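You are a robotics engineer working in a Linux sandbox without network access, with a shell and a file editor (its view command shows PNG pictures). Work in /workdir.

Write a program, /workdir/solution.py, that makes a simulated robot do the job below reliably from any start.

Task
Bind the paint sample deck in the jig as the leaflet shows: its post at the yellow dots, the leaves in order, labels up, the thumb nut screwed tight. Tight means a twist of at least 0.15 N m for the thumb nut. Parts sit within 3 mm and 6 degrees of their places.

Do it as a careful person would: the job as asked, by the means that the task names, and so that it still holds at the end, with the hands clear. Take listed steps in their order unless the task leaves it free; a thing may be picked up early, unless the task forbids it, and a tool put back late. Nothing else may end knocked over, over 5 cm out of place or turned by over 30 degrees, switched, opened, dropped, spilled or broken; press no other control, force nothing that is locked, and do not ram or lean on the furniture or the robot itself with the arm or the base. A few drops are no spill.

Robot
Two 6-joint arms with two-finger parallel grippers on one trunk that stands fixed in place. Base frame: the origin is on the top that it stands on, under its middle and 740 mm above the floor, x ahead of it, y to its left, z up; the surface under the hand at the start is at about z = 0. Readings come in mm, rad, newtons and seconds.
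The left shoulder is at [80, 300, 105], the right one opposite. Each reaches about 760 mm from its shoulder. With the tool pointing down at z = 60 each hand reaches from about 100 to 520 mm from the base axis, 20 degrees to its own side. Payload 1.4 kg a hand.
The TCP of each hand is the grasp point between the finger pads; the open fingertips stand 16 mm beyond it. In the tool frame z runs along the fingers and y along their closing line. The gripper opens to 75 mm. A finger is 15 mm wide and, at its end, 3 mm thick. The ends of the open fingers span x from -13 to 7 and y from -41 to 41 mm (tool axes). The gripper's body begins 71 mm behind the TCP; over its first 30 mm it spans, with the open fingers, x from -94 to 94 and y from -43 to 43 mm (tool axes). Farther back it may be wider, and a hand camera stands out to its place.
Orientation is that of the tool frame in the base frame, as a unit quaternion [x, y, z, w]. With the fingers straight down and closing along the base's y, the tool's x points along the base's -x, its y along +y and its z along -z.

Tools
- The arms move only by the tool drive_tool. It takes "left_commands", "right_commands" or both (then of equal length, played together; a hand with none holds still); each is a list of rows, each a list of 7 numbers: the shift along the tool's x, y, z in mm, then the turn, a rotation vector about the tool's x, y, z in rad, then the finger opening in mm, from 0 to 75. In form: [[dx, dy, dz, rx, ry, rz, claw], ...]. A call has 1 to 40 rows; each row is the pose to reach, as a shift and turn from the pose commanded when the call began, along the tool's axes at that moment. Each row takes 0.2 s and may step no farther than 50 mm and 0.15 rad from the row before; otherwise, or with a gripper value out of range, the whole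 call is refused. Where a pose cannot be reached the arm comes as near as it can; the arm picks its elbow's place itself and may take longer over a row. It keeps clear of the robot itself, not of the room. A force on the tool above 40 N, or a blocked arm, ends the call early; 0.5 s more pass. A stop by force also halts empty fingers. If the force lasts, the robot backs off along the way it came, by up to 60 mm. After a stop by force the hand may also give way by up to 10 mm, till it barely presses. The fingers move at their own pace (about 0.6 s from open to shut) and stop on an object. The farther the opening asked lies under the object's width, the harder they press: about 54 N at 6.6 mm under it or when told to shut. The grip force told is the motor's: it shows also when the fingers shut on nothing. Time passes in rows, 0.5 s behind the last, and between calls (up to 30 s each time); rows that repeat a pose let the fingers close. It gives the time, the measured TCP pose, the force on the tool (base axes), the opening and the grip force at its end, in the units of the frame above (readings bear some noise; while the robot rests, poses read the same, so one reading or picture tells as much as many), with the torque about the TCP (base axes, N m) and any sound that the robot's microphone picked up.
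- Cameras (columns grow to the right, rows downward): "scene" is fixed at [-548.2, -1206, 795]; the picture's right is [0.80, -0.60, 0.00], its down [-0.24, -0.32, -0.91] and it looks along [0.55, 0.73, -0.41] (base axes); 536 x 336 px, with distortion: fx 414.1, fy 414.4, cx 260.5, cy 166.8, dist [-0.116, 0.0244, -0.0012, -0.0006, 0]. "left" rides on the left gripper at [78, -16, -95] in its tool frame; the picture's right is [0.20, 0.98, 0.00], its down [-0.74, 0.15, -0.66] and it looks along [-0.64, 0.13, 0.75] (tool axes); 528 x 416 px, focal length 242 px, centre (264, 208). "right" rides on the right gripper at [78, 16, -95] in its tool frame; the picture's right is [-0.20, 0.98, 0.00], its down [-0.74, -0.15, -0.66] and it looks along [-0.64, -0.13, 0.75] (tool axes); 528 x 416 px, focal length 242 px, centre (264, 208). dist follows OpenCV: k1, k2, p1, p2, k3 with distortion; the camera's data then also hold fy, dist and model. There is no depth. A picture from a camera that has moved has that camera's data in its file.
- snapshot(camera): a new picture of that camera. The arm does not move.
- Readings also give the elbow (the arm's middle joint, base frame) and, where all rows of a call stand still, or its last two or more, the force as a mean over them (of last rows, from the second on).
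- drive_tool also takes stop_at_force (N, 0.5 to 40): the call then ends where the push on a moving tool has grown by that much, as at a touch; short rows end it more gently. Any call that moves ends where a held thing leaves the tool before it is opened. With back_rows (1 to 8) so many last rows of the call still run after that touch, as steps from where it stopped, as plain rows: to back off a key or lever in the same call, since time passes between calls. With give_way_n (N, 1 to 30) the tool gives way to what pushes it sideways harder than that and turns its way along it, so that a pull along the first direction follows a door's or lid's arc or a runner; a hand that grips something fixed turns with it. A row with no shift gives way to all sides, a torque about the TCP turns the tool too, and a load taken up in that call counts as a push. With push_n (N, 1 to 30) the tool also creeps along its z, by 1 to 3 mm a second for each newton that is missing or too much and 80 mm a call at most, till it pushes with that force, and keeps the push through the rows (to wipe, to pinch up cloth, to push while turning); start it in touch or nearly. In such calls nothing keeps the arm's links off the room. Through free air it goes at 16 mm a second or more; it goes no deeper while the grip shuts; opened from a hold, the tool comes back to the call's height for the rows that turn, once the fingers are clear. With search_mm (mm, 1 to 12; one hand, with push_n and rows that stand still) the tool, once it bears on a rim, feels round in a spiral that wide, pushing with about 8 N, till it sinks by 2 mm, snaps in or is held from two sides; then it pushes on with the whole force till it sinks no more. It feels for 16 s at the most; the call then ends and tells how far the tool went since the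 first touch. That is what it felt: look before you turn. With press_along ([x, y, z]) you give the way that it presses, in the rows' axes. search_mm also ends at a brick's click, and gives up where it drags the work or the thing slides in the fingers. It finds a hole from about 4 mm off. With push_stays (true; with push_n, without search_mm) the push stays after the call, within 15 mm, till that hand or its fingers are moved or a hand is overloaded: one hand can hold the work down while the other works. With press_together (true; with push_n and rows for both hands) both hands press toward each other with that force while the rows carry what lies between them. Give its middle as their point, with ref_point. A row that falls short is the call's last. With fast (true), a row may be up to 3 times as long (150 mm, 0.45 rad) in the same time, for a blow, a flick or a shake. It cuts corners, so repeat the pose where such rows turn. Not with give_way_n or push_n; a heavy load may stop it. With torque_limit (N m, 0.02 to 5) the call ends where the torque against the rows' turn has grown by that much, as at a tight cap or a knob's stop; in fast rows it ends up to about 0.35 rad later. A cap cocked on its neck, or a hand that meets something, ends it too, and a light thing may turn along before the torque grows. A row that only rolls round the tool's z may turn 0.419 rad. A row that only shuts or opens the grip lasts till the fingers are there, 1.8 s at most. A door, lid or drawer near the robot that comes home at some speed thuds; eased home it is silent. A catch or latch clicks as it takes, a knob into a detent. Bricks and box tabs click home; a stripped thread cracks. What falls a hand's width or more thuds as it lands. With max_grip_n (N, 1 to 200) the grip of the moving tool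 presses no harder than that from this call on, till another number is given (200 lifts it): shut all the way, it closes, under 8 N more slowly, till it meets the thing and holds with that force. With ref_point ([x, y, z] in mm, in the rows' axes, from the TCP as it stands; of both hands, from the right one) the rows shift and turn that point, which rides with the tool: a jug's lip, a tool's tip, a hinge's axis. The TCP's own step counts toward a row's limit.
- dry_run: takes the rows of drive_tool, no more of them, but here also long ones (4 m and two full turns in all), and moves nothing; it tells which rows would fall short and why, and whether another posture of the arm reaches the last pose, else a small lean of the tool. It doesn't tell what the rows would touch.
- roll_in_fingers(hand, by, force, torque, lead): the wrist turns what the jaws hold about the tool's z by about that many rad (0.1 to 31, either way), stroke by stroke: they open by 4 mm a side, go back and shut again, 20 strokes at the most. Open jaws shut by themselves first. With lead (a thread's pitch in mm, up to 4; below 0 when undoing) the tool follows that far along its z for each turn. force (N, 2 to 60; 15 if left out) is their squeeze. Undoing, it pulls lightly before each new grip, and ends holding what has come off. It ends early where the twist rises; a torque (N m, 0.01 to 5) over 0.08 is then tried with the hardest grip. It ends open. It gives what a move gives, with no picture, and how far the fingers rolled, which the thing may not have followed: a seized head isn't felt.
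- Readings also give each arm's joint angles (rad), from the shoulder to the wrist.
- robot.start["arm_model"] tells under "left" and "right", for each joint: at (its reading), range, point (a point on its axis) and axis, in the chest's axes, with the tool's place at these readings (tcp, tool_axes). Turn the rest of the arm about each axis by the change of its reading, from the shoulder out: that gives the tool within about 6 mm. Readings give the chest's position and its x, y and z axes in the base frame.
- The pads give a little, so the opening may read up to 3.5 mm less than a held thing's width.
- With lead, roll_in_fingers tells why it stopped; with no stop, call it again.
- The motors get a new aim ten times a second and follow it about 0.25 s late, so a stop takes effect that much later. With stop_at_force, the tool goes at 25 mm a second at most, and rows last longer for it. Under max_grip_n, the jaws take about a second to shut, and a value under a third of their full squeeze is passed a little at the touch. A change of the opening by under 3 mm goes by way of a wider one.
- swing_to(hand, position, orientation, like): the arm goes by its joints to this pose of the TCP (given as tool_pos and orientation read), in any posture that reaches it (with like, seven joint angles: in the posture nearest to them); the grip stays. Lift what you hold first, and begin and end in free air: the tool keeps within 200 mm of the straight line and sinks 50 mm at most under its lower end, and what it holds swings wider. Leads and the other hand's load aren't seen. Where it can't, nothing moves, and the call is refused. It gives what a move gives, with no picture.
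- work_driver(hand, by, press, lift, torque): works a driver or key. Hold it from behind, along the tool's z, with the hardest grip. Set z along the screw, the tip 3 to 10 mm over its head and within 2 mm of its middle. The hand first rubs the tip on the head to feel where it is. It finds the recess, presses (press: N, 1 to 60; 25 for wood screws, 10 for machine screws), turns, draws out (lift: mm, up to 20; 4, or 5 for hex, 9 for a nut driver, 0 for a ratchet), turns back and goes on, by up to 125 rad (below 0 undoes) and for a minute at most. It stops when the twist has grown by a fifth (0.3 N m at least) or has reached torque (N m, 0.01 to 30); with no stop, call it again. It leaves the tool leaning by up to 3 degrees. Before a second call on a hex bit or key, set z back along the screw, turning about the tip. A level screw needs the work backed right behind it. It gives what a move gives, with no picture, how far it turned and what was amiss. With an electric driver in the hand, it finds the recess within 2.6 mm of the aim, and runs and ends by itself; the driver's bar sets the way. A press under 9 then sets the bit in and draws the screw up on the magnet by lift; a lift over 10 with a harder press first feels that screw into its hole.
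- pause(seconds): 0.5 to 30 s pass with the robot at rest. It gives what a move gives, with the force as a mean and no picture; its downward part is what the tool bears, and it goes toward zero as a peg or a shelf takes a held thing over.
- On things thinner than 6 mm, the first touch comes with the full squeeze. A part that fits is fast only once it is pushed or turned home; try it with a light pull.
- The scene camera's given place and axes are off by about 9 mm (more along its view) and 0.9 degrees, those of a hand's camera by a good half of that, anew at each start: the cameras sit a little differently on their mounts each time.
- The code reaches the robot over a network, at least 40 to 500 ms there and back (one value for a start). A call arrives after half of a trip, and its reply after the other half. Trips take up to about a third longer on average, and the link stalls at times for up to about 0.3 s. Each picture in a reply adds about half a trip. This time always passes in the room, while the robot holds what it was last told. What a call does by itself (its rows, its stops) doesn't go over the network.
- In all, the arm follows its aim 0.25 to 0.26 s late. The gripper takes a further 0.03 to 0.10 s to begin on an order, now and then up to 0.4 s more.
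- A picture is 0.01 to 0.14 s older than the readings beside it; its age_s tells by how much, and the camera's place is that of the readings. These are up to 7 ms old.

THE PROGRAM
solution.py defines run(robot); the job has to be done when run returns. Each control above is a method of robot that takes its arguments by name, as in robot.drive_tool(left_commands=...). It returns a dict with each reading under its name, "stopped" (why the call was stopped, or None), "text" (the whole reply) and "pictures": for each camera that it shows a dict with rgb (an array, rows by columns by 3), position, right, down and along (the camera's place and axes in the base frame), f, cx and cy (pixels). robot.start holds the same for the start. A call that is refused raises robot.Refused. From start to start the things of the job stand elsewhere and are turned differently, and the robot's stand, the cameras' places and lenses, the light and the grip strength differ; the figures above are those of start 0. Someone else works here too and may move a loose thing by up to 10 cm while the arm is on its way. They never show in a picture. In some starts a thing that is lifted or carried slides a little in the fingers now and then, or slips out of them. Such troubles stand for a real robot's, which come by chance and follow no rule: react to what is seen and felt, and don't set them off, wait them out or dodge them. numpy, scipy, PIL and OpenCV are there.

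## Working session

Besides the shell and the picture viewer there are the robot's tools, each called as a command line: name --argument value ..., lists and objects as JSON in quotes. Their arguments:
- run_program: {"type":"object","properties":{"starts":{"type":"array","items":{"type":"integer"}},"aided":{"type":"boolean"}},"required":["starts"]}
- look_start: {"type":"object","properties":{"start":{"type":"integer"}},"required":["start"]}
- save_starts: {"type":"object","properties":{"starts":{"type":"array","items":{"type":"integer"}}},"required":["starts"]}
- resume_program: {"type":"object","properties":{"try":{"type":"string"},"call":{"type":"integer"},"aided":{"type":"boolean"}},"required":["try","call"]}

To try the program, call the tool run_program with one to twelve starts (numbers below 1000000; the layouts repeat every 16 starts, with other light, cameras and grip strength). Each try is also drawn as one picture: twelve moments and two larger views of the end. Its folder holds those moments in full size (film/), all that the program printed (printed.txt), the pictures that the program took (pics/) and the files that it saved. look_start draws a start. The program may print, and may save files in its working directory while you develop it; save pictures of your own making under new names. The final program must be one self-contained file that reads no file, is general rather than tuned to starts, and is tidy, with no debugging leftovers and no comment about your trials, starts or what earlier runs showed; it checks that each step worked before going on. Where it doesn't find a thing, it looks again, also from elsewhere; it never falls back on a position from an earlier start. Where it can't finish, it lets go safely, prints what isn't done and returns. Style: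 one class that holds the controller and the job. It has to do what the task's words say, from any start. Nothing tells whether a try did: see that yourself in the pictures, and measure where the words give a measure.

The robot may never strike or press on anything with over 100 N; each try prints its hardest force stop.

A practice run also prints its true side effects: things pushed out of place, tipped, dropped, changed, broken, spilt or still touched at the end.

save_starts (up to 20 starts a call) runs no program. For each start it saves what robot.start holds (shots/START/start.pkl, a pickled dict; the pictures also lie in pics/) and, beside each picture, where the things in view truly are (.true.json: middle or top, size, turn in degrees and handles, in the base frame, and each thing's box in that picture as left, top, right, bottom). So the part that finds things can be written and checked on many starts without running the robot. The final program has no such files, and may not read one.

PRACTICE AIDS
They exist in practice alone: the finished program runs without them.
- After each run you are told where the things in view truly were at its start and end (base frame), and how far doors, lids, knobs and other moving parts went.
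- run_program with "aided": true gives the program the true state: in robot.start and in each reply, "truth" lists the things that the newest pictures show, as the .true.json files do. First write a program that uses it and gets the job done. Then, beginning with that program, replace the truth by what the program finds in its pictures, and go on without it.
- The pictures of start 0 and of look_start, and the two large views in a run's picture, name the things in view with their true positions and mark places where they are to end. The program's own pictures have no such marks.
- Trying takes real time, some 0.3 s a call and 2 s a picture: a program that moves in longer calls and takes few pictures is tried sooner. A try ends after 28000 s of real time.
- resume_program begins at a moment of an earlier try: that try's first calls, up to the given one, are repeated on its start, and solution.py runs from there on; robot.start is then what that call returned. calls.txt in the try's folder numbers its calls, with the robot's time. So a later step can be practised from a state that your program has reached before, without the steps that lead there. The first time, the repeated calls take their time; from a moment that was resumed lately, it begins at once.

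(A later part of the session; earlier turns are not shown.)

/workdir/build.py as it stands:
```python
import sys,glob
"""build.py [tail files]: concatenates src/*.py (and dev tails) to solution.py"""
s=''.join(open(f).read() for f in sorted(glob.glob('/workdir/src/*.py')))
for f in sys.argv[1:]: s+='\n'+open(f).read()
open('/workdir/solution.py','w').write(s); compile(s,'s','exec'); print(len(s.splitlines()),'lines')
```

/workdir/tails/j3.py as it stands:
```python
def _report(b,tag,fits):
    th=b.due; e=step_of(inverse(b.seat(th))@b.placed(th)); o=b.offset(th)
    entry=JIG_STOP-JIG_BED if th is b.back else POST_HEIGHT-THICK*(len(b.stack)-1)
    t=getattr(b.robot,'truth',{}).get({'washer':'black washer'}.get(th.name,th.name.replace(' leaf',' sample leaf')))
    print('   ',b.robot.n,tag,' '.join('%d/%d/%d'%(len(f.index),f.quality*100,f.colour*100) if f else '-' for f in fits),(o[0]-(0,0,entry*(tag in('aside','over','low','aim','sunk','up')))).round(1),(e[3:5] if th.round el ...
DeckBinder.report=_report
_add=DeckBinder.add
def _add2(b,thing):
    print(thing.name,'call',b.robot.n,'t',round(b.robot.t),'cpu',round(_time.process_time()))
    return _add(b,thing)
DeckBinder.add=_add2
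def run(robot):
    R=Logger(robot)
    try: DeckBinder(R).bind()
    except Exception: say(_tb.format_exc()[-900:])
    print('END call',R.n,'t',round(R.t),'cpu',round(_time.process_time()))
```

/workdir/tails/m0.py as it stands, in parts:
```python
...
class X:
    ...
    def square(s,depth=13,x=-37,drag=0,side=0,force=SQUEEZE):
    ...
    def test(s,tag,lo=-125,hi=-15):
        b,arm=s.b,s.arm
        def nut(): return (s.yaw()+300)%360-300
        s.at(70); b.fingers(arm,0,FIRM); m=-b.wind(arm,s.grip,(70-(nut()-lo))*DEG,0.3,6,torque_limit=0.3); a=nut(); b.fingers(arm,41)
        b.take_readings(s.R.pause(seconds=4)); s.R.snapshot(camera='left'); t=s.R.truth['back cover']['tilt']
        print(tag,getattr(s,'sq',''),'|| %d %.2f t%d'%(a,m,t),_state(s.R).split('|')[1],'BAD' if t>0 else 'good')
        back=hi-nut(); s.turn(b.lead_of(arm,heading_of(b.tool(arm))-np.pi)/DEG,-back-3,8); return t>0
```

```bash
cd /workdir && grep -v STOP runs/040*/dev.txt | cut -c1-190
```

```text
start  || -120 0.12 t1  555555566  BAD
{'depth': 6, 'drag': -3}  555555566 -1 -1 -1 -1 -1 || -124 0.15 t0  455444466  good
   reset  555555566 -1 -1 -1 -1 -1 || -122 0.16 t1  555555466  BAD
{'depth': 6}  555555566 -1 -1 -1 -1 -1 || -124 0.23 t1  555555566  BAD
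{'depth': 6, 'drag': 3}  555555566 -1 -1 -1 -1 -1 || -123 0.16 t1  555555566  BAD
{'depth': 6, 'side': 2}  555555566 -1 -1 -1 -1 -1 || -123 0.18 t1  455444466  BAD
{'depth': 6, 'side': -2}  555555455 0 -1 -1 0 0 || -124 0.19 t0  444444466  good
   reset  555555566 -1 -1 -1 -1 -1 || -98 -0.13 t0  555555566  good
   reset  555555566 0 -1 -1 0 0 || -102 -0.05 t0  555555566  good
{'depth': 9, 'drag': -3}  555555566 0 -1 -1 0 0 || -101 -0.18 t0  555555566  good
   reset  555555566 -1 -1 -1 -1 -1 || -101 -0.16 t0  555555566  good
   reset  555555566 -1 -1 -1 -1 -1 || -100 -0.19 t0  555555566  good
{'depth': 13, 'drag': -3}  555555566 0 -1 -1 -1 0 || -99 -0.11 t0  555555566  good
   reset  555444455 -1 -1 -1 -1 -1 || -97 -0.19 t0  555555566  good
   reset  555555566 -1 -1 -1 -1 -1 || -97 -0.16 t0  555555566  good
{'depth': 6, 'drag': -3}  555555566 -1 -1 -1 -1 -1 || -97 -0.13 t0  555555566  good
   reset  555555566 -1 -1 -1 -1 -1 || -91 -0.16 t0  555555566  good
   reset  555555566 -1 -1 -1 -1 -1 || -92 -0.06 t0  555555566  good
{'depth': 6, 'x': 20, 'side': -2}  555555566 -1 -1 -1 -1 -1 || -115 -0.05 t0  555444455  good
   reset  555555566 -1 -1 -1 -1 -1 || -123 0.18 t0  444444465  good
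   reset  555555566 -1 -1 -1 -1 -1 || -123 0.21 t0  444444466  good
{'depth': 6, 'x': 20, 'side': 2}  555444455 -1 -1 -1 -1 -1 || -123 0.10 t0  555444566  good
   reset  555555555 -1 -1 -1 -1 -1 || -123 0.17 t0  555444666  good
   reset  555555666 -1 -1 -1 -1 -1 || -123 0.12 t0  444444666  good
{'depth': 6, 'drag': -3}  444444555 -1 -1 -1 0 0 || -123 0.19 t1  555555666  BAD
{'depth': 13, 'drag': 3}  555555555 0 -1 -1 0 0 || -123 0.20 t0  444444555  good
   reset  555555666 -1 -1 -1 0 0 || -123 0.15 t0  444444665  good
   reset  555555665 -1 -1 -1 0 0 || -122 0.28 t0  455444666  good
{'depth': 3, 'drag': -3}  555555666 -1 -1 -1 0 0 || -123 0.13 t1  555555666  BAD
{'depth': 6, 'drag': -3}  555555665 -1 -1 -1 0 0 || -123 0.19 t0  444444665  good
```

```bash
cd /workdir && cat > tails/m2.py <<'E'
def run(robot):
    x=X(robot); x.log=lambda t:None
    x.test('start')
    for k in [dict(x=57,depth=8)]*3+[dict(x=57,depth=14)]*2+[dict(x=57,depth=5,side=2),dict(x=57,depth=8),dict(x=57,depth=5,side=-2),dict(x=57,depth=5,side=2),dict(x=57,depth=5,side=-2),dict(x=57,depth=20,force=50),dict(x=57,depth=8)]:
        x.square(**k); x.test(k)
E
python3 build.py tails/log.py tails/j3.py tails/blob.py tails/m0.py tails/m2.py
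```

```text
1636 lines
```

resume_program --try "032_start378" --call 420 --aided true

```text
start 378: the program ran to its end; ended at 1140 s after 336 calls; force stops 0; side effects: none; picture: runs/041_start378/film.png
truly, at the start (base frame, mm): binding jig middle [330.0, 50.0, 31.0], turned -90.0 degrees; back cover middle [453.0, -213.0, 38.0], turned 180.0 degrees; purple sample leaf middle [339.0, 311.0, 20.0], turned -96.0 degrees; blue sample leaf middle [385.0, -213.0, 20.0], turned 180.0 degrees; teal sample leaf middle [353.0, 446.0, 20.0], turned -96.0 degrees; green sample leaf middle [325.0, 175.0, 20.0], turned -96.0 degrees; yellow sample leaf middle [521.0, -213.0, 20.0], turned 180.0 degrees; orange sample leaf middle [346.0, 378.0, 20.0], turned -96.0 degrees; red sample leaf middle [332.0, 243.0, 20.0], turned -96.0 degrees; front cover middle [317.0, -213.0, 20.0], turned 180.0 degrees; thumb nut middle [220.0, -308.0, 8.0], turned -68.0 degrees; leaf board middle [339.0, 311.0, 9.0], turned -96.0 degrees; cover board middle [385.0, -213.0, 12.0], turned 180.0 degrees; blue printed t-shirt middle [415.0, -437.0, 37.0], its own corners (two of the hem, then the upper outer ends) [[335.0, -445.0, 6.0], [408.0, -429.0, 5.0], [461.0, -537.0, 5.0], [359.0, -367.0, 5.0]], the middle of its top edge [507.0, -461.0, 6.0], 20% lying open; shirt tub middle [420.0, -450.0, 45.0], turned -90.0 degrees; sample deck leaflet middle [570.0, 129.0, 133.0], turned -94.0 degrees
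truly, at the end (base frame, mm): binding jig middle [330.0, 50.0, 31.0], turned -90.0 degrees; back cover middle [330.0, 50.0, 45.0], turned -90.0 degrees; purple sample leaf middle [330.0, 50.0, 31.0], turned -90.0 degrees; blue sample leaf middle [329.0, 51.0, 34.0], turned -90.0 degrees; teal sample leaf middle [330.0, 51.0, 37.0], turned -90.0 degrees; green sample leaf middle [330.0, 51.0, 40.0], turned -90.0 degrees; yellow sample leaf middle [329.0, 50.0, 43.0], turned -90.0 degrees; orange sample leaf middle [329.0, 50.0, 46.0], turned -90.0 degrees; red sample leaf middle [329.0, 50.0, 49.0], turned -89.0 degrees; front cover middle [329.0, 50.0, 52.0], turned -89.0 degrees; black washer middle [386.0, 49.0, 55.0], turned 152.0 degrees; thumb nut middle [387.0, 50.0, 63.0], turned -13.0 degrees; sample deck leaflet middle [570.0, 129.0, 133.0], turned -94.0 degrees; cover board middle [384.0, -213.0, 12.0], turned 180.0 degrees; blue printed t-shirt middle [415.0, -437.0, 37.0], its own corners (two of the hem, then the upper outer ends) [[335.0, -445.0, 6.0], [408.0, -429.0, 5.0], [461.0, -537.0, 5.0], [359.0, -367.0, 5.0]], the middle of its top edge [507.0, -461.0, 6.0], 20% lying open; shirt tub middle [420.0, -450.0, 45.0], turned -90.0 degrees
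```

```bash
cd /workdir && grep -v STOP runs/041*/dev.txt | cut -c1-190
```

```text
start  || -118 0.14 t1  555555566  BAD
{'x': 57, 'depth': 8}  555555555 -1 -1 -1 -1 -1 || -98 -0.16 t0  555555566  good
{'x': 57, 'depth': 8}  555555555 -1 -1 -1 -1 -1 || -96 -0.13 t0  555555555  good
{'x': 57, 'depth': 8}  555555555 -1 -1 -1 -1 -1 || -98 -0.11 t0  555555555  good
{'x': 57, 'depth': 14}  555555555 -1 -1 -1 -1 -1 || -96 -0.15 t0  556666666  good
{'x': 57, 'depth': 14}  555555555 -1 -1 -1 -1 -1 || -98 -0.10 t0  556666666  good
{'x': 57, 'depth': 5, 'side': 2}  555555555 -1 -1 -1 -1 -1 || -98 -0.07 t0  555555555  good
{'x': 57, 'depth': 8}  556666555 -1 -1 -1 -1 -1 || -94 -0.07 t0  555555555  good
{'x': 57, 'depth': 5, 'side': -2}  555555555 -1 -1 -1 -1 -1 || -96 -0.07 t0  555555555  good
{'x': 57, 'depth': 5, 'side': 2}  556555555 -1 -1 -1 -1 -1 || -96 -0.08 t0  556656555  good
{'x': 57, 'depth': 5, 'side': -2}  555555555 -1 -1 -1 -1 -1 || -104 -0.06 t0  556666666  good
{'x': 57, 'depth': 20, 'force': 50}  555555555 -1 -1 -1 -1 -1 || -100 -0.06 t0  556666666  good
{'x': 57, 'depth': 8}  555555555 -1 -1 -1 -1 -1 || -124 0.12 t0  445555566  good
```

```bash
cd /workdir && wc -l src/*.py && cat src/74_hand.py
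```

```text
  134 src/10_geom.py
  105 src/20_shapes.py
  111 src/30_view.py
   96 src/40_things.py
  282 src/50_arm.py
   83 src/60_see.py
  136 src/62_track.py
   57 src/70_find.py
  156 src/72_plan.py
  369 src/74_hand.py
 1529 total

    # ------------------------------------------------------------ handling

    def fingers(self, arm, width, force=SQUEEZE):
        arm.aim = width
        self.drive(arm, [[0.0] * 6 + [float(width)]] * 3, max_grip_n=force)

    def in_hand(self, arm):
        """The tool's pose in the frame of the part that it holds."""
        return inverse(self.placed(arm.held)) @ self.tool(arm)

    def pick(self, thing):
        arm, grip, opening = self.plan(thing)
        print("  plan", arm.name, round(heading_of(self.placed(thing) @ grip) / DEG % 360 - 180), round(180 - tilt_of(grip) / DEG), self.placed(thing)[:3, 3], round(tilt_of(self.placed(thing)) / DEG), carry(grip, TIP).round(), opening)  # DEV

        def goal(height=0.0):
            return raised(self.placed(thing) @ grip, height)

        if goal()[1, 3] / arm.point[0, 1] < 0.6:
            self.make_room(arm)
        arm.span = self.span(thing, grip)
        planned, rise = goal(), 24.0 if arm.span < 10 else 14.0
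        self.travel(arm, goal(rise + 35), width=arm.span + opening)
        self.loosen(thing, SHIFTED)
        thing.tries += 1
        if not self.confirm(arm, thing) or self.sits(thing):
            return
        if length(step_of(inverse(planned) @ goal()) / np.repeat((30, 15 * DEG), 3)) > 1 or not self.reaches(arm, goal(), margin=DEG):
            return
        self.slide(arm, goal(rise), 8)
        if not self.confirm(arm, thing):
            return
        self.settle(arm, goal(rise), TIP, 1.5, 3, 2 * DEG, 3)
        self.slide(arm, goal(), 4, touching=True)
        if carry(goal(), TIP)[2] > 2:
            self.settle(arm, goal(), TIP, 2.0, 1.2, 3 * DEG, 2)
        else:
            self.sink(arm, TIP, (self.tool(arm) - goal())[2, 3] + 1.5)
        e = step_of(inverse(goal()) @ self.tool(arm)) / (1, 1, 1, DEG, DEG, DEG)  # DEV
        self.fingers(arm, 0)
        if abs(arm.width - arm.span + 1.5) > 3.5:
            print("  width", arm.width, e)  # DEV
            self.fingers(arm, arm.span + opening)
            self.lose(thing, "didn't come between the fingers")
        arm.held, arm.source, arm.bias, arm.lead = thing, self.tool(arm), ORIGIN, 0.0
        self.assume(thing, self.placed(thing), SHIFTED * (1, 1, 1, 3, 3, 2), arm)
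        if self.threaded(thing):  # it stays on the post, as the fingers may have the leaf below it too
            print("  RESEAT")  # DEV
            self.slide(arm, raised(self.tool(arm), 4), 2)
            self.lower(arm)
            return self.release(arm)
        self.slide(arm, raised(self.tool(arm), 30), 8)
        fit = self.watch(arm, "lifted")[0]
        print("  grip", e.round(1), arm.width, "in hand", (step_of(inverse(grip) @ self.in_hand(arm)) / (1, 1, 1, DEG, DEG, DEG)).round(1), fit and round(fit.quality, 2))  # DEV

    def let_go(self, arm, parent=None):
        thing, arm.held = arm.held, None
        self.fingers(arm, arm.span + GAP - 4)
        self.assume(thing, self.placed(thing), SHIFTED * (1, 1, 1.5, 2, 2, 1), parent)
        self.slide(arm, raised(self.tool(arm), 45), 8)

    def lay_down(self, arm, tool):
        print("  stage", tool[:3, 3], heading_of(tool) / DEG)  # DEV
        self.make_room(arm)
        self.travel(arm, raised(tool, 20))
        self.slide(arm, tool, 4, touching=True)
        thing, T = arm.held, self.placed(arm.held)
        self.let_go(arm)
        self.assume(thing, at_rest(T), LYING / 2)

    def prospect(self, arm, tool):
        """How much of the jig and the post the camera would see past the held part, from this pose of the tool."""
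        to_camera = inverse(self.camera(arm))
        held = [(arm.held.shape, to_camera @ self.placed(arm.held))]
        to_camera = to_camera @ self.tool(arm) @ inverse(tool)
        return sum(weight * len(visible_edges(arm.view, thing.shape, to_camera @ self.placed(thing), held))
                   for thing, weight in ((self.jig, 1), (self.post, 10)) if thing.base is not None)

    def expect_post(self, tip):
        """Takes the post's tip to be near a place, within the play that the jig leaves to the back cover."""
        x, y, _ = np.clip(carry(inverse(self.placed(self.jig)), tip) - (POST_X, 0, 0), -1, 1)
        self.assume(self.post, self.placed(self.jig) @ flat(POST_X + x, y, JIG_BED + THICK + POST_HEIGHT), (0.6, 0.6, 0.2, 0, 0, 0), self.jig)

    def watch(self, arm, tag=""):
        """Learns from one picture where the part that is due, the jig and the post are; gives their fits."""
        self.loosen(self.due, 0.1 * SHIFTED)
        view = self.picture(arm)
        fits = [self.track(view, thing) if thing.base is not None else None for thing in (self.due, self.jig, self.post)]
        if arm.held and not fits[0]:
            fits[0] = self.regain(view, arm.held)
        self.report(tag, fits)  # DEV
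        return fits

    def over_seat(self, arm, height, aside=(0, 0)):
        """The tool's pose that holds its part at a height over its seat."""
        return self.facing(arm, arm.held, self.seat(arm.held) @ pose((*aside, height) - arm.bias), self.in_hand(arm), arm.lead)

    def hole_in_hand(self, arm):
        """The lower end of the held part's hole or post, in the tool's frame."""
        return carry(inverse(self.in_hand(arm)), (POST_X * (not arm.held.round), 0, -arm.held.height))

    def approach(self, arm, top):
        """Brings the held part over the jig, after a look from beside it. Makes sure of both."""
        thing = arm.held
        self.make_room(arm)
        self.travel(arm, max((self.over_seat(arm, top + 22, (0, y)) for y in (0, -35, 35, -60, 60)),
                             key=lambda tool: self.prospect(arm, tool)))
        self.loosen(self.jig, SHIFTED * LEVEL)
        seen, jig, post = self.watch(arm, "aside")
        if not post and (not jig or jig.colour < 0.45):
            self.lose(self.jig, "isn't where it was")
        require(self.can_seat(arm, thing, self.in_hand(arm), DEG), f"the {thing.name} has shifted in the fingers")
        self.slide(arm, self.over_seat(arm, top + 10 + 10 * (not seen)), 10)
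        seen_now, jig_now, _ = self.watch(arm, "over")
        if not jig and not jig_now:
            self.lose(self.jig, "isn't where it was")
        if not seen and not seen_now:
            self.lay_down(arm, self.stage(arm, thing))
            raise RuntimeError(f"the {thing.name} wasn't to be seen in the fingers")

    def descend(self, arm, aim, entry, depth):
        """Lines the held part up by eye, so that it passes an aim at the entry's height, and sinks it below that."""
        for _ in range(3):
            point = self.hole_in_hand(arm)
            way = self.sink_way(arm, point)
            self.settle(arm, pose(5 * way) @ self.over_seat(arm, entry - 0.5, aim), point, 0.55, 2.0, 1.5 * DEG, 8)
            self.watch(arm, "aim")
            off = self.offset(arm.held)[0] + arm.bias
            miss = (off - (off[2] - entry + 0.5) * way @ self.seat(arm.held)[:3, :3])[:2] - aim
            print("        miss", miss.round(1))  # DEV
            if length(miss) < 0.75:
                break
        self.sink(arm, point, off[2] - entry + depth + 3)

    def landing(self, arm):
        """Looks how far from its seat the held part has come to rest."""
        self.loosen(arm.held, 0.5 * SHIFTED)
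        self.loosen(self.jig, 0.2 * SHIFTED * LEVEL)
        self.watch(arm, "sunk")
        return self.offset(arm.held) + arm.bias

    def bed(self, arm):
        """Lowers the back cover between the jig's guides and stops. Where it lands on a stop, it's drawn off that."""
        top, entry = JIG_TOP - JIG_BED, JIG_STOP - JIG_BED
        self.approach(arm, top)
        self.settle(arm, self.over_seat(arm, top + 6), carry(inverse(self.in_hand(arm)), (-58, 0, 0)), 1.5, 3, 1.5 * DEG, 4)
        self.slide(arm, self.over_seat(arm, entry + 9), 4)
        self.watch(arm, "low")
        self.descend(arm, (-0.3, 0), entry, 1.0)
        for push in (2.5, 3.0, 3.5, 4.0, 4.5):
            off = self.landing(arm)
            if off[:, 2].max() < 1.9 + 0.2 * push:
                return
            print("  PUSH", off[:, 2].round(1))  # DEV
            self.slide(arm, self.over_seat(arm, -1, (-push * np.sign(off[0, 0] + 0.4), 0)), 1, touching=True)
        raise RuntimeError("the back cover won't go in")

    def thread(self, arm, depth):
        """Brings the hole of the held part over the post's tip and down by a depth."""
        thing, entry = arm.held, self.entry()
        self.approach(arm, entry)
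        outward = unit((self.sink_way(arm, TIP) @ self.seat(thing)[:3, :3])[:2])
        aims = [0.3 * outward] + [1.1 * turn(a * DEG * UP)[:2, :2] @ outward for a in (0, 120, 240)]
        feeler = -3.5 * outward  # the nut sinks too little to judge by eye alone, so it first feels for the height of the tip
        for attempt, aim in enumerate([feeler] * (thing is self.nut) + aims):
            self.descend(arm, aim, entry, depth)
            height = self.landing(arm)[0, 2]
            if aim is not feeler and height < entry - 0.6 * depth:
                return
            # Where the part came to rest tells how far off its distance from the camera was judged.
            sight = (self.camera(arm)[:3, 3] - carry(self.tool(arm), self.hole_in_hand(arm))) @ self.seat(thing)[:3, :3]
            arm.bias = arm.bias + sight / sight[2] * np.clip(entry - 0.4 - height, -2.5, 2.5) / (1 + attempt)
            print("  FELT" if aim is feeler else "  MISS", arm.bias)  # DEV
            self.sink(arm, self.hole_in_hand(arm), -depth - 6)
            self.watch(arm, "up")
        self.lay_down(arm, self.stage(arm, thing))
        raise RuntimeError(f"the {thing.name} won't go over the post")

    def lower(self, arm):
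        """Slides the held part down the post, shaking it where it catches on the step below the thread."""
        self.slide(arm, self.over_seat(arm, 1), 3, touching=True)
        for aside in ring(0, 0, 0, 1.2, 6)[[0, 3, 1, 4, 2, 5], :2]:
            height = self.offset(arm.held)[0, 2] + arm.bias[2]
            if height < 7.8:
                return
            print("  height", round(height, 1))  # DEV
            self.slide(arm, self.over_seat(arm, height + 3, aside), 3, touching=True)
            self.slide(arm, self.over_seat(arm, 1, aside), 3, touching=True)
        require(self.watch(arm, "stuck")[2], f"the {arm.held.name} isn't on the post")

    def release(self, arm):
        """Lets go of the part in the jig and looks how it lies."""
        thing = arm.held
        self.let_go(arm, self.jig)
        self.loosen(self.jig, 0.5 * SHIFTED * LEVEL)
        if thing is not self.back:
            self.expect_post(self.placed(self.post)[:3, 3])
        if not self.watch(arm, "done")[0]:
            self.lose(thing, "isn't to be seen in the jig")

    def put_in(self, arm):
        """Brings the held part into the jig; the nut is started on its thread."""
        arm.bias = ORIGIN
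        if arm.held is self.back:
            self.bed(arm)
        elif arm.held is self.nut:
            first, last = self.sweep(arm, self.in_hand(arm))
            arm.lead = 0.7 * first
            self.thread(arm, PILOT)
            self.wind(arm, self.in_hand(arm), last, self.entry() - PILOT - arm.bias[2], PRESS, torque_limit=TWIST)
        else:
            self.thread(arm, 8.0)
            self.lower(arm)
        self.release(arm)

    def accept(self, thing):
        """Counts a part that sits in its place to the stack."""
        self.assume(thing, self.seat(thing) if thing is not self.back else self.placed(thing), 0.1 * SHIFTED, self.jig)
        self.stack.append(thing)
        if thing is self.back:
            self.expect_post(carry(self.placed(thing), (POST_X, 0, POST_HEIGHT)))
        if not thing.round:
            self.jig.shape = jig_shape(len(self.stack))
            self.jig.probes = [(colour, 0.7 * weight, points) for colour, weight, points in JIG_PROBES] + [
                (colour, 0.3 * weight, points + (JIG_BED + THICK * len(self.stack)) * UP) for colour, weight, points in thing.probes]

    # ------------------------------------------------------------ the nut

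    def lead_of(self, arm, heading):
        """The lead at which the camera looks along a heading while the tool is at the post."""
        dx, dy = self.seat(self.nut)[:2, 3] - arm.point[0, :2]
        return wrap(heading - np.arctan2(dy, dx))

    def wind(self, arm, grip, last, height, press=0.0, **options):
        """Swings the tool round the post to a lead, as for a nut at a height over its seat. Gives the twist on the wrist.

        Joints that hardly move get no lead for their friction, and the command lies lower by press, so that the deck stays down.
        """
        first, place, postures = self.lead_of(arm, heading_of(self.tool(arm)) - np.pi), raised(self.seat(self.nut), height), [arm.q]
        for lead in np.linspace(first, last, int(abs(last - first) / (8 * DEG)) + 2)[1:]:
            postures.append(self.posture(arm, self.facing(arm, self.nut, place, grip, lead), postures[-1], MARGIN / 3))
        band = arm.band * self.loads(arm, arm.q)
        lags = band.mean(0) + 0.4 * (band[1] - band[0]) * np.tanh(np.diff(postures, axis=0) / (0.5 * DEG))
        lags[:, 1] -= press / self.point_rates(arm, TIP)[2, 1]
        reply = self.send(arm, list(np.clip(postures[1:] + lags, arm.low + 1e-3, arm.high - 1e-3)), **options)
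        return reply[arm.name + "_wrist_torque"] @ forward(arm, arm.q)[0][:3, 2]

    def inspect(self, arm):
        """Looks how high the nut stands over its seat and over the washer, and how far a corner of the deck is lifted."""
        self.loosen(self.nut, 0.5 * SHIFTED)
        if not self.watch(arm, "stroke")[0] or not self.sits(self.nut):
            self.lose(self.nut, "isn't on the post")
        level = self.placed(self.jig) @ flat(0, 0, JIG_BED + THICK * (len(self.stack) - 1))
        self.assume(self.front, raised(level, 0.4), SHIFTED * (0.5, 0.5, 1, 3, 1, 1), self.jig)
        self.track(arm.view, self.front)
        gap = (inverse(self.placed(self.front)) @ self.placed(self.nut))[2, 3] - self.nut.height - THICK
        lift = carry(inverse(level) @ self.placed(self.front), oblong(-75, 75, 23))[:, 2].max()
        return max(self.offset(self.nut)[0, 2], 0.0), gap, lift

    def press_home(self, arm):
        """Presses the label end of the deck down between the guides."""
        print("  HOME")  # DEV
        place = self.placed(self.jig) @ flat(-45, 0, JIG_BED + THICK * (len(self.stack) - 1))
        goals = (self.facing(arm, self.nut, place, pointing_down(0, 0, 0, 0, pitch * DEG) @ pose(-TIP)) for pitch in range(0, 31, 5))
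        goal = next((goal for goal in goals if self.reaches(arm, goal, raised(goal, 25))), None)
        require(goal is not None, "the deck is wedged in the jig")
        self.travel(arm, raised(goal, 15))
        self.fingers(arm, 0)
        self.slide(arm, raised(goal, -14), 3, touching=True)
        self.slide(arm, raised(goal, 25), 8)

    def tighten(self):
        """Turns the nut down stroke by stroke, until it lies on the washer and withstands the twist.

        A wrist that yields to the twist pushes the nut aside. The last strokes are short, and lie where that doesn't tip the deck.
        """
        nut, opening = self.nut, self.nut.width + GAP - 4
        grips = [pointing_down(0, 0, -10, 0, pitch * DEG) @ pose(-TIP * UP) for pitch in (0, 3, 6, 10, 15, 20, 25, 30)]
        (first, last), arm, grip = max(((self.sweep(arm, grip), arm, grip) for grip in grips for arm in self.arms),
                                       key=lambda option: option[0][0] - option[0][1] + tilt_of(option[2]))
        print("  tighten", arm.name, first / DEG, last / DEG, round(180 - tilt_of(grip) / DEG))  # DEV
        require(first - last > 30 * DEG, "the thumb nut can't be turned where it is")
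        half = min(45 * DEG, (first - last) / 2)
        middle = np.clip(self.lead_of(arm, heading_of(self.placed(self.jig)) + SIDE[1] * DEG), last + half, first - half)

        def goal(height):
            return self.facing(arm, nut, raised(self.seat(nut), height), grip, first)

        self.make_room(arm)
        self.travel(arm, goal(28), width=opening)
        self.loosen(self.jig, SHIFTED * LEVEL)
        if not self.watch(arm, "above")[1]:
            self.lose(self.jig, "isn't where it was")
        self.slide(arm, goal(max(self.offset(nut)[0, 2], 0.0)), 4)
        lookout, idle, lifts = first, [], []
        for _ in range(16 + int(6 * 2 * np.pi / (first - last))):
            height, gap, lift = self.inspect(arm)
            print("      gap", round(gap, 1), "lift", round(lift, 1))  # DEV
            if gap < 1.7 and first != middle + half:
                first, last = middle + half, middle - half
                self.expect_post(carry(self.placed(self.jig), (POST_X + SIDE[0], SIDE[0], 0)))
                self.wind(arm, grip, first, height)
                continue
            self.settle(arm, goal(height), TIP * UP, 1.2, 2.0, 2 * DEG, 3)
            self.fingers(arm, 0, FIRM if gap < 3.5 else SQUEEZE)
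            require(abs(arm.width - nut.width + 2) < 3.5, "the thumb nut didn't come between the fingers")
            twist = -self.wind(arm, grip, first - 10 * DEG, height, PRESS) - max(idle, default=0.15) if gap < 3.5 else 0.0
            print("      width", arm.width, "twist", round(twist, 2), "idle", np.round(idle[-1:], 2))  # DEV
            if twist < 0.8 * TWIST:
                self.wind(arm, grip, last, height, PRESS, torque_limit=float(np.clip(TWIST - twist, 0.15, TWIST)))
            self.fingers(arm, opening)
            if twist >= 0.8 * TWIST:
                self.wind(arm, grip, lookout, height + 2)
                lift = self.inspect(arm)[2]
                print("      final lift", round(lift, 1))  # DEV
                self.slide(arm, raised(self.tool(arm), 45), 8)
                return self.accept(nut) if lift < 2.2 else self.press_home(arm)
            idle.append(abs(self.wind(arm, grip, first, height)))
        raise RuntimeError("the thumb nut doesn't get tight")

    # ------------------------------------------------------------ the job

    def advance(self, thing):
        """Takes the next step toward having a part in its place."""
        self.find(self.jig)
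        arm = next((arm for arm in self.arms if arm.held), None)
        if arm and self.can_seat(arm, thing, self.in_hand(arm), 2 * DEG):
            self.put_in(arm)
        elif arm:
            self.lay_down(arm, self.stage(arm, thing))
        elif thing.base is None:
            self.find(thing)
        elif not self.sits(thing):
            self.pick(thing)
        elif thing is self.nut:
            self.tighten()
        else:
            self.accept(thing)

    def add(self, thing):
        """Brings a part into its place, starting anew from how things are after each trouble."""
        self.due = thing
        for _ in range(STEPS):
            try:
                self.advance(thing)
            except (RuntimeError, self.robot.Refused) as trouble:
                print(f"Trouble: {trouble}.")
                print("   at", self.robot.n)  # DEV
            if thing in self.stack:
                return True
        return False

    def bind(self):
        for arm in self.arms:
            self.picture(arm, self.robot.start)
        if all(self.add(part) for part in self.parts):
            print("The deck is bound and the thumb nut is tight.")
        else:
            print("Not done:", ", ".join(part.name for part in self.parts if part not in self.stack))
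        for arm in self.arms:
            with contextlib.suppress(RuntimeError, self.robot.Refused):
                if arm.held:
                    self.lay_down(arm, arm.source)
            with contextlib.suppress(RuntimeError, self.robot.Refused):
                self.park(arm)


def run(robot):
    DeckBinder(robot).bind()
```

```bash
cd /workdir && cat src/72_plan.py && cat tails/m0.py && cat build.py
```

```text
    # ------------------------------------------------------------ planning

    def seat(self, thing):
        """The pose at which a part belongs."""
        jig, height = self.placed(self.jig), JIG_BED + THICK * len(self.stack) + thing.height
        if thing is self.back:
            return jig @ flat(0, 0, height)
        x, y, _ = (inverse(jig) @ self.placed(self.post))[:3, 3]
        return jig @ flat(x, y, height) if thing.round else jig @ flat(x, y, height, y / 115) @ flat(-POST_X, 0, 0)

    def offset(self, thing):
        """How far from their places a part's hole and its other end are, in the jig's axes."""
        points = np.array([(x * (not thing.round), 0, -thing.height) for x in (POST_X, -POST_X)])
        return carry(inverse(self.seat(thing)) @ self.placed(thing), points) - points

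    def sits(self, thing):
        """Whether a part lies in its place; the nut may still be at the start of the thread."""
        off = self.offset(thing)
        if thing is self.nut:
            return length(off[0, :2]) < 8 and -3 < off[0, 2] < 8.7 and tilt_of(self.placed(thing)) < 14 * DEG
        if off[:, 2].max() > (1.5 if thing is self.back else 4.0 if thing.round else 2.5) + 0.4 * thing.tries:
            return False
        return (length(off / (2.5, 2.5, 4.5)) < (1, 1.4)).all()

    def entry(self):
        """How far the post stands out of the stack."""
        return POST_HEIGHT - THICK * (len(self.stack) - 1)

    def threaded(self, thing):
        """Whether a leaf, the front cover or the washer is on the post, and about in line with the jig."""
        if thing in (self.back, self.nut):
            return False
        hole, end = self.offset(thing)
        return length(hole[:2]) < 2.5 and -5 < hole[2] < self.entry() - 4 and length(end[:2]) < 4

    def facing(self, arm, thing, T, grip, lead=0.0):
        """The tool's pose that holds a part at a pose; round parts are turned as suits the arm."""
        if not thing.round:
            return T @ grip
        dx, dy = T[:2, 3] - arm.point[0, :2]
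        return T @ flat(0, 0, 0, np.arctan2(dy, dx) + lead + np.pi - heading_of(T @ grip)) @ grip

    @staticmethod
    def span(thing, grip):
        """How wide a part is where it is gripped: the back cover may be taken by its post."""
        return 6.0 if carry(grip, TIP)[2] > 10 else thing.width

    def grips(self, thing, T, awkward=False):
        """The arms and the tool poses (in its frame) with which to hold a part that lies at a pose, best first.

        For a part that lies awkwardly there are more, in an order that varies from try to try.
        """
        rises, steepest = (0, 2.7)[:1 + awkward], 170 if awkward and thing is self.nut else 35
        if thing.round:
            holds = [(0, (-6 if thing is self.nut else 0.5) + rise, heading + np.arctan2(T[2, 1], T[2, 0]) / DEG, rise / 2)
                     for rise in rises for heading in range(0, 360, 20)]
        else:
            holds = [(x, rise, heading, rise / 2 + abs(x - 18) / 30) for rise in rises for heading in (0, 180)
                     for x in (18, 34, 0, -20, -40, 52, -56, 70, -70)[:None if awkward else 1]]
        if thing is self.back:
            holds += [(POST_X, 25, heading, np.cos(heading * DEG) ** 2 - 1.5) for heading in range(0, 360, 20)]
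        inward, hand, options = unit((self.placed(self.jig) - T)[:2, 3]), hand_points(thing.width + GAP)[::5], []
        for arm, (x, z, heading, cost), pitch in itertools.product(self.arms, holds, range(-steepest * awkward, steepest + 1, 5)):
            grip = pointing_down(x, 0, z, heading * DEG, pitch * DEG) @ pose(-PAD)
            tool = T @ grip
            stretch, body, camera = length(carry(tool, [ORIGIN, -90 * UP, arm.mount[:3, 3]])[:, :2] - arm.point[0, :2])
            if stretch < 620 and tool[1, 3] / arm.point[0, 1] > -0.5 and tool[2, 2] < -0.7:
                cost += stretch / 100 + abs(pitch - 9) / 10 + 8 * abs(tool[2, 1]) + tool[:2, 0] @ inward
                cost += self.intrusion(carry(tool, hand)).clip(0).sum() / 15 + (max(0, 145 - body) + max(0, 88 - camera)) / 5
                options.append((cost + awkward * thing.tries * self.random.random(), arm, grip))
        return [option[1:] for option in sorted(options, key=lambda option: option[0])]

    def obstacles(self, thing):
        return [other for other in (self.jig, *self.parts[len(self.stack):]) if other.base is not None and other is not thing]

    def gap(self, points, thing):
        """How near points come to any thing but this one."""
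        return min(distance_to(other.shape, carry(inverse(self.placed(other)), points)).min() for other in self.obstacles(thing))

    def can_take(self, arm, thing, T, grip, margin, opening=GAP, room=1.0):
        """Whether the arm reaches a part at a pose with a grip, the hand keeping off the table and other things."""
        tool = T @ grip
        wide, shut = (carry(tool, hand_points(self.span(thing, grip) + extra)) for extra in (opening, -6))
        if wide[:, 2].min() < -6 or self.intrusion(wide)[1] > 6 * (1 - room) or self.gap(wide, thing) < room or self.gap(shut, thing) < room - 1.5:
            return False
        return self.reaches(arm, tool, raised(tool, 25), margin=margin)

    def keeps_clear(self, arm, tool):
        """Whether the arm gets to a tool pose without meeting the robot itself."""
        back, worst = inverse(forward(arm, arm.q + arm.lag)[0]), pose(4 * unit(arm.point[0] - 200 * UP - tool[:3, 3])) @ tool
        rows = [[*map(float, step_of(back @ forward(arm, q)[0])), OPEN] for q in self.route(arm, worst)[::-2][::-1]]
        text = self.robot.dry_run(**{arm.name + "_commands": rows[-40:]})["text"]
        if "every row" not in text: print("  dry", text[text.find("("):][:90])  # DEV
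        return self.keeps_clear(arm, tool) if "other arm" in text and self.make_room(arm) else "would meet" not in text

    def can_seat(self, arm, thing, grip, margin):
        """Whether the arm brings a part into its place with this grip, the fingers passing the jig's guides."""
        tool = self.facing(arm, thing, self.seat(thing), grip)
        hand = carry(inverse(self.placed(self.jig)) @ raised(tool, 4), hand_points(self.span(thing, grip) + GAP - 4))
        return distance_to(self.jig.shape, hand).min() > 0 and self.reaches(
            arm, tool, raised(tool, 42 - THICK * len(self.stack)), margin=margin)

    def sweep(self, arm, grip):
        """The leads between which an arm can turn the nut on the post with this grip."""
        ends = []
        for step in (10 * DEG, -10 * DEG):
            lead = 0.0
            while abs(lead) < 105 * DEG and self.reaches(
                    arm, self.facing(arm, self.nut, raised(self.seat(self.nut), 10), grip, lead + step), margin=3 * DEG):
                lead += step
            ends.append(lead)
        return ends

    def direct_grips(self, thing, T, margin):
        """The arms and grips that bring a part from a pose straight into the jig."""
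        return ((arm, grip, GAP) for arm, grip in self.grips(thing, T)
                if self.can_seat(arm, thing, grip, margin) and self.can_take(arm, thing, T, grip, margin))

    def any_grips(self, thing, T):
        """The arms, grips and openings with which a part can be taken: first for the way into the jig, then ever tighter."""
        if thing.tries % 4 < 3:
            yield from self.direct_grips(thing, T, 5 * DEG)
            yield from self.direct_grips(thing, T, 3 * DEG)
        grips = dict(enumerate(self.grips(thing, T, True)))
        for margin, opening, room in ((5, GAP, 1.0), (3, 11.0, 1.0), (2, 11.0, -1.0), (2, 9.0, -2.5), (1, 9.0, -5.0)):
            for i, (arm, grip) in list(grips.items()):
                if self.can_take(arm, thing, T, grip, margin * DEG, opening, room):
                    yield *grips.pop(i), opening

    def plan(self, thing):
        T = self.placed(thing)
        if T[1, 3] < -335 and T[0, 3] < 260:  # the tub can't begin where a part lies
            self.tub_x = max(self.tub_x, T[0, 3] + 25)
        return next((option for option in self.any_grips(thing, T) if self.keeps_clear(option[0], T @ option[1])),
                    None) or self.lose(thing, "is out of reach")

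    def stage(self, arm, thing):
        """The tool's pose at a free place on the table, if may be one from which the held part can go into the jig."""
        grip, ahead, hand, free = self.in_hand(arm), heading_of(self.placed(self.jig)), hand_points(arm.span + GAP), []
        if thing.round:  # it rights itself when it's put down aslant; a nut that was upside down first comes to lie on its side
            pitch = np.arctan2(-grip[2, 0], -grip[2, 2])
            grip = grip @ pose(PAD, turn((0, pitch - np.clip(pitch / 2 + 5 * DEG, -42 * DEG, 42 * DEG), 0))) @ pose(-PAD)
        outline = ring(0, 0, 0, 30) if thing.round else np.r_[border(80, 30), grid((-10, 45, 4), (-45, 45))]
        places = [flat(x, y, thing.height, ahead + heading * DEG) for x in range(170, 351, 30) for y in range(-80, 81, 20)
                  for heading in ((0, -80, 80) if thing.round else range(-180, 180, 30))]
        for T in sorted(places, key=lambda T: length(T[:2, 3] - (250, -30)) + 40 * abs(wrap(heading_of(T) - ahead))):
            points, tool = carry(T, outline), self.facing(arm, thing, T, grip, heading_of(T) - ahead)
            if (np.abs(points[:, :2] - (265, -10)) < (140, 112)).all() and self.gap(np.r_[points + 3 * UP, carry(tool, hand)], thing) > 8 \
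                    and self.reaches(arm, tool, raised(tool, 20), margin=3 * DEG):
                if any(self.direct_grips(thing, T, 5 * DEG)):
                    return tool
                free.append(tool)
                if len(free) > 25:
                    break
        return free[0] if free else arm.source
def _state(R):
    d={k[:4]:t for k,t in R.truth.items() if 't-shirt' not in k}
    f=lambda x:'%d %d %d y%d t%d'%(*d[x]['centre'],d[x]['yaw'],d[x]['tilt']) if x in d else '-'
    return ' | '.join([f('back'),''.join(str(int(d[x]['yaw']+95)) if -95<=d[x]['yaw']<=-86 else '?' for x in ('back','purp','blue','teal','gree','yell','oran','red ','fron')),f('blac'),f('thum')])
class X:
    def __init__(s,robot):
        s.R=R=Logger(robot); s.b=b=restore(R,BLOB); b.front=b.parts[-3]; b.readings=robot.start; s.arm=b.arms[0]; b.report=lambda *a:None
        s.grip=pointing_down(0,0,-10,0,0)@pose(-TIP*UP)
    def log(s,tag): print('%-14s'%tag,s.R.n,'t%.1f'%s.R.t,'h%d'%(heading_of(s.b.tool(s.arm))/DEG%360-180),'w%.1f'%s.arm.width,_state(s.R))
    def wait(s,t=4): s.b.take_readings(s.R.pause(seconds=t)); s.R.snapshot(camera='left'); s.log('wait')
    def yaw(s): return s.R.truth['thumb nut']['yaw']
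    def at(s,lead,aim=None):
        b,arm=s.b,s.arm
        if abs(b.lead_of(arm,heading_of(b.tool(arm))-np.pi)-lead*DEG)>3*DEG: b.wind(arm,s.grip,lead*DEG,0.3)
        b.loosen(b.nut,0.5*SHIFTED); b.watch(arm)
        if aim is not None: b.assume(b.post,b.placed(b.jig)@flat(POST_X+aim[0],aim[1],JIG_BED+THICK+POST_HEIGHT),(.01,.01,.01,0,0,0),b.jig)
        b.settle(arm,b.facing(arm,b.nut,raised(b.seat(b.nut),0.3),s.grip,lead*DEG),TIP*UP,1.2,2.0,2*DEG,3)
    def turn(s,lead,by,press=6,aim=None,force=FIRM,**k):
        b,arm=s.b,s.arm; s.at(lead,aim); b.fingers(arm,0,force)
        m=b.wind(arm,s.grip,(lead-by)*DEG,0.3,press,**k); s.log('turn %d M%.2f'%(by,-m)); b.fingers(arm,41)
    def square(s,depth=13,x=-37,drag=0,side=0,force=SQUEEZE):
        b=s.b; top=b.placed(b.jig)@flat(0,0,JIG_BED+THICK*9); arm=s.arm
        back=b.tool(arm)
        goal=top@pointing_down(x,0,-depth,0,0)@pose(-TIP)
        b.slide(arm,raised(back,30),8); b.follow(arm,b.arc(arm,arm.q,b.posture(arm,raised(goal,45))),width=46+GAP)
        b.slide(arm,goal,4); b.settle(arm,goal,TIP,1.0,1.5,1.5*DEG,3)
        b.fingers(arm,0,force); w=arm.width
        if drag or side: b.slide(arm,pose(top[:3,0]*drag+top[:3,1]*side)@b.tool(arm),1,touching=True)
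        b.fingers(arm,46+GAP); s.sq=_state(s.R).split('|')[1]+' '.join(str(int(s.R.truth[k]['centre'][0]-330)) for k in ('back cover','yellow sample leaf','orange sample leaf','red sample leaf','front cover')); b.slide(arm,raised(goal,45),8)
        g=b.facing(arm,b.nut,raised(b.seat(b.nut),0.3),s.grip,60*DEG)
        b.follow(arm,b.arc(arm,arm.q,b.posture(arm,raised(g,30))),width=41); b.slide(arm,g,4)
    def cycle(s,lo=-100,hi=-15,lead=60,by=45):
        b,arm=s.b,s.arm; t=''
        def nut(): return (s.yaw()+300)%360-300
        for i in range(14):
            s.at(lead); b.fingers(arm,0,FIRM)
            m=-b.wind(arm,s.grip,(lead-by)*DEG,0.3,6,torque_limit=0.25); st=b.readings['stopped']
            t+=' %d:%.2f%s'%(nut(),m,'S'*bool(st)); b.fingers(arm,41)
            if m>0.27 or st or nut()<lo: break
        s.wait(3); print(t[-50:],'||',_state(s.R))
        back=hi-nut(); s.turn(50-back/2,-back-3,8)

    def test(s,tag,lo=-125,hi=-15):
        b,arm=s.b,s.arm
        def nut(): return (s.yaw()+300)%360-300
        s.at(70); b.fingers(arm,0,FIRM); m=-b.wind(arm,s.grip,(70-(nut()-lo))*DEG,0.3,6,torque_limit=0.3); a=nut(); b.fingers(arm,41)
        b.take_readings(s.R.pause(seconds=4)); s.R.snapshot(camera='left'); t=s.R.truth['back cover']['tilt']
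        print(tag,getattr(s,'sq',''),'|| %d %.2f t%d'%(a,m,t),_state(s.R).split('|')[1],'BAD' if t>0 else 'good')
        back=hi-nut(); s.turn(b.lead_of(arm,heading_of(b.tool(arm))-np.pi)/DEG,-back-3,8); return t>0
import sys,glob
"""build.py [tail files]: concatenates src/*.py (and dev tails) to solution.py"""
s=''.join(open(f).read() for f in sorted(glob.glob('/workdir/src/*.py')))
for f in sys.argv[1:]: s+='\n'+open(f).read()
open('/workdir/solution.py','w').write(s); compile(s,'s','exec'); print(len(s.splitlines()),'lines')
```

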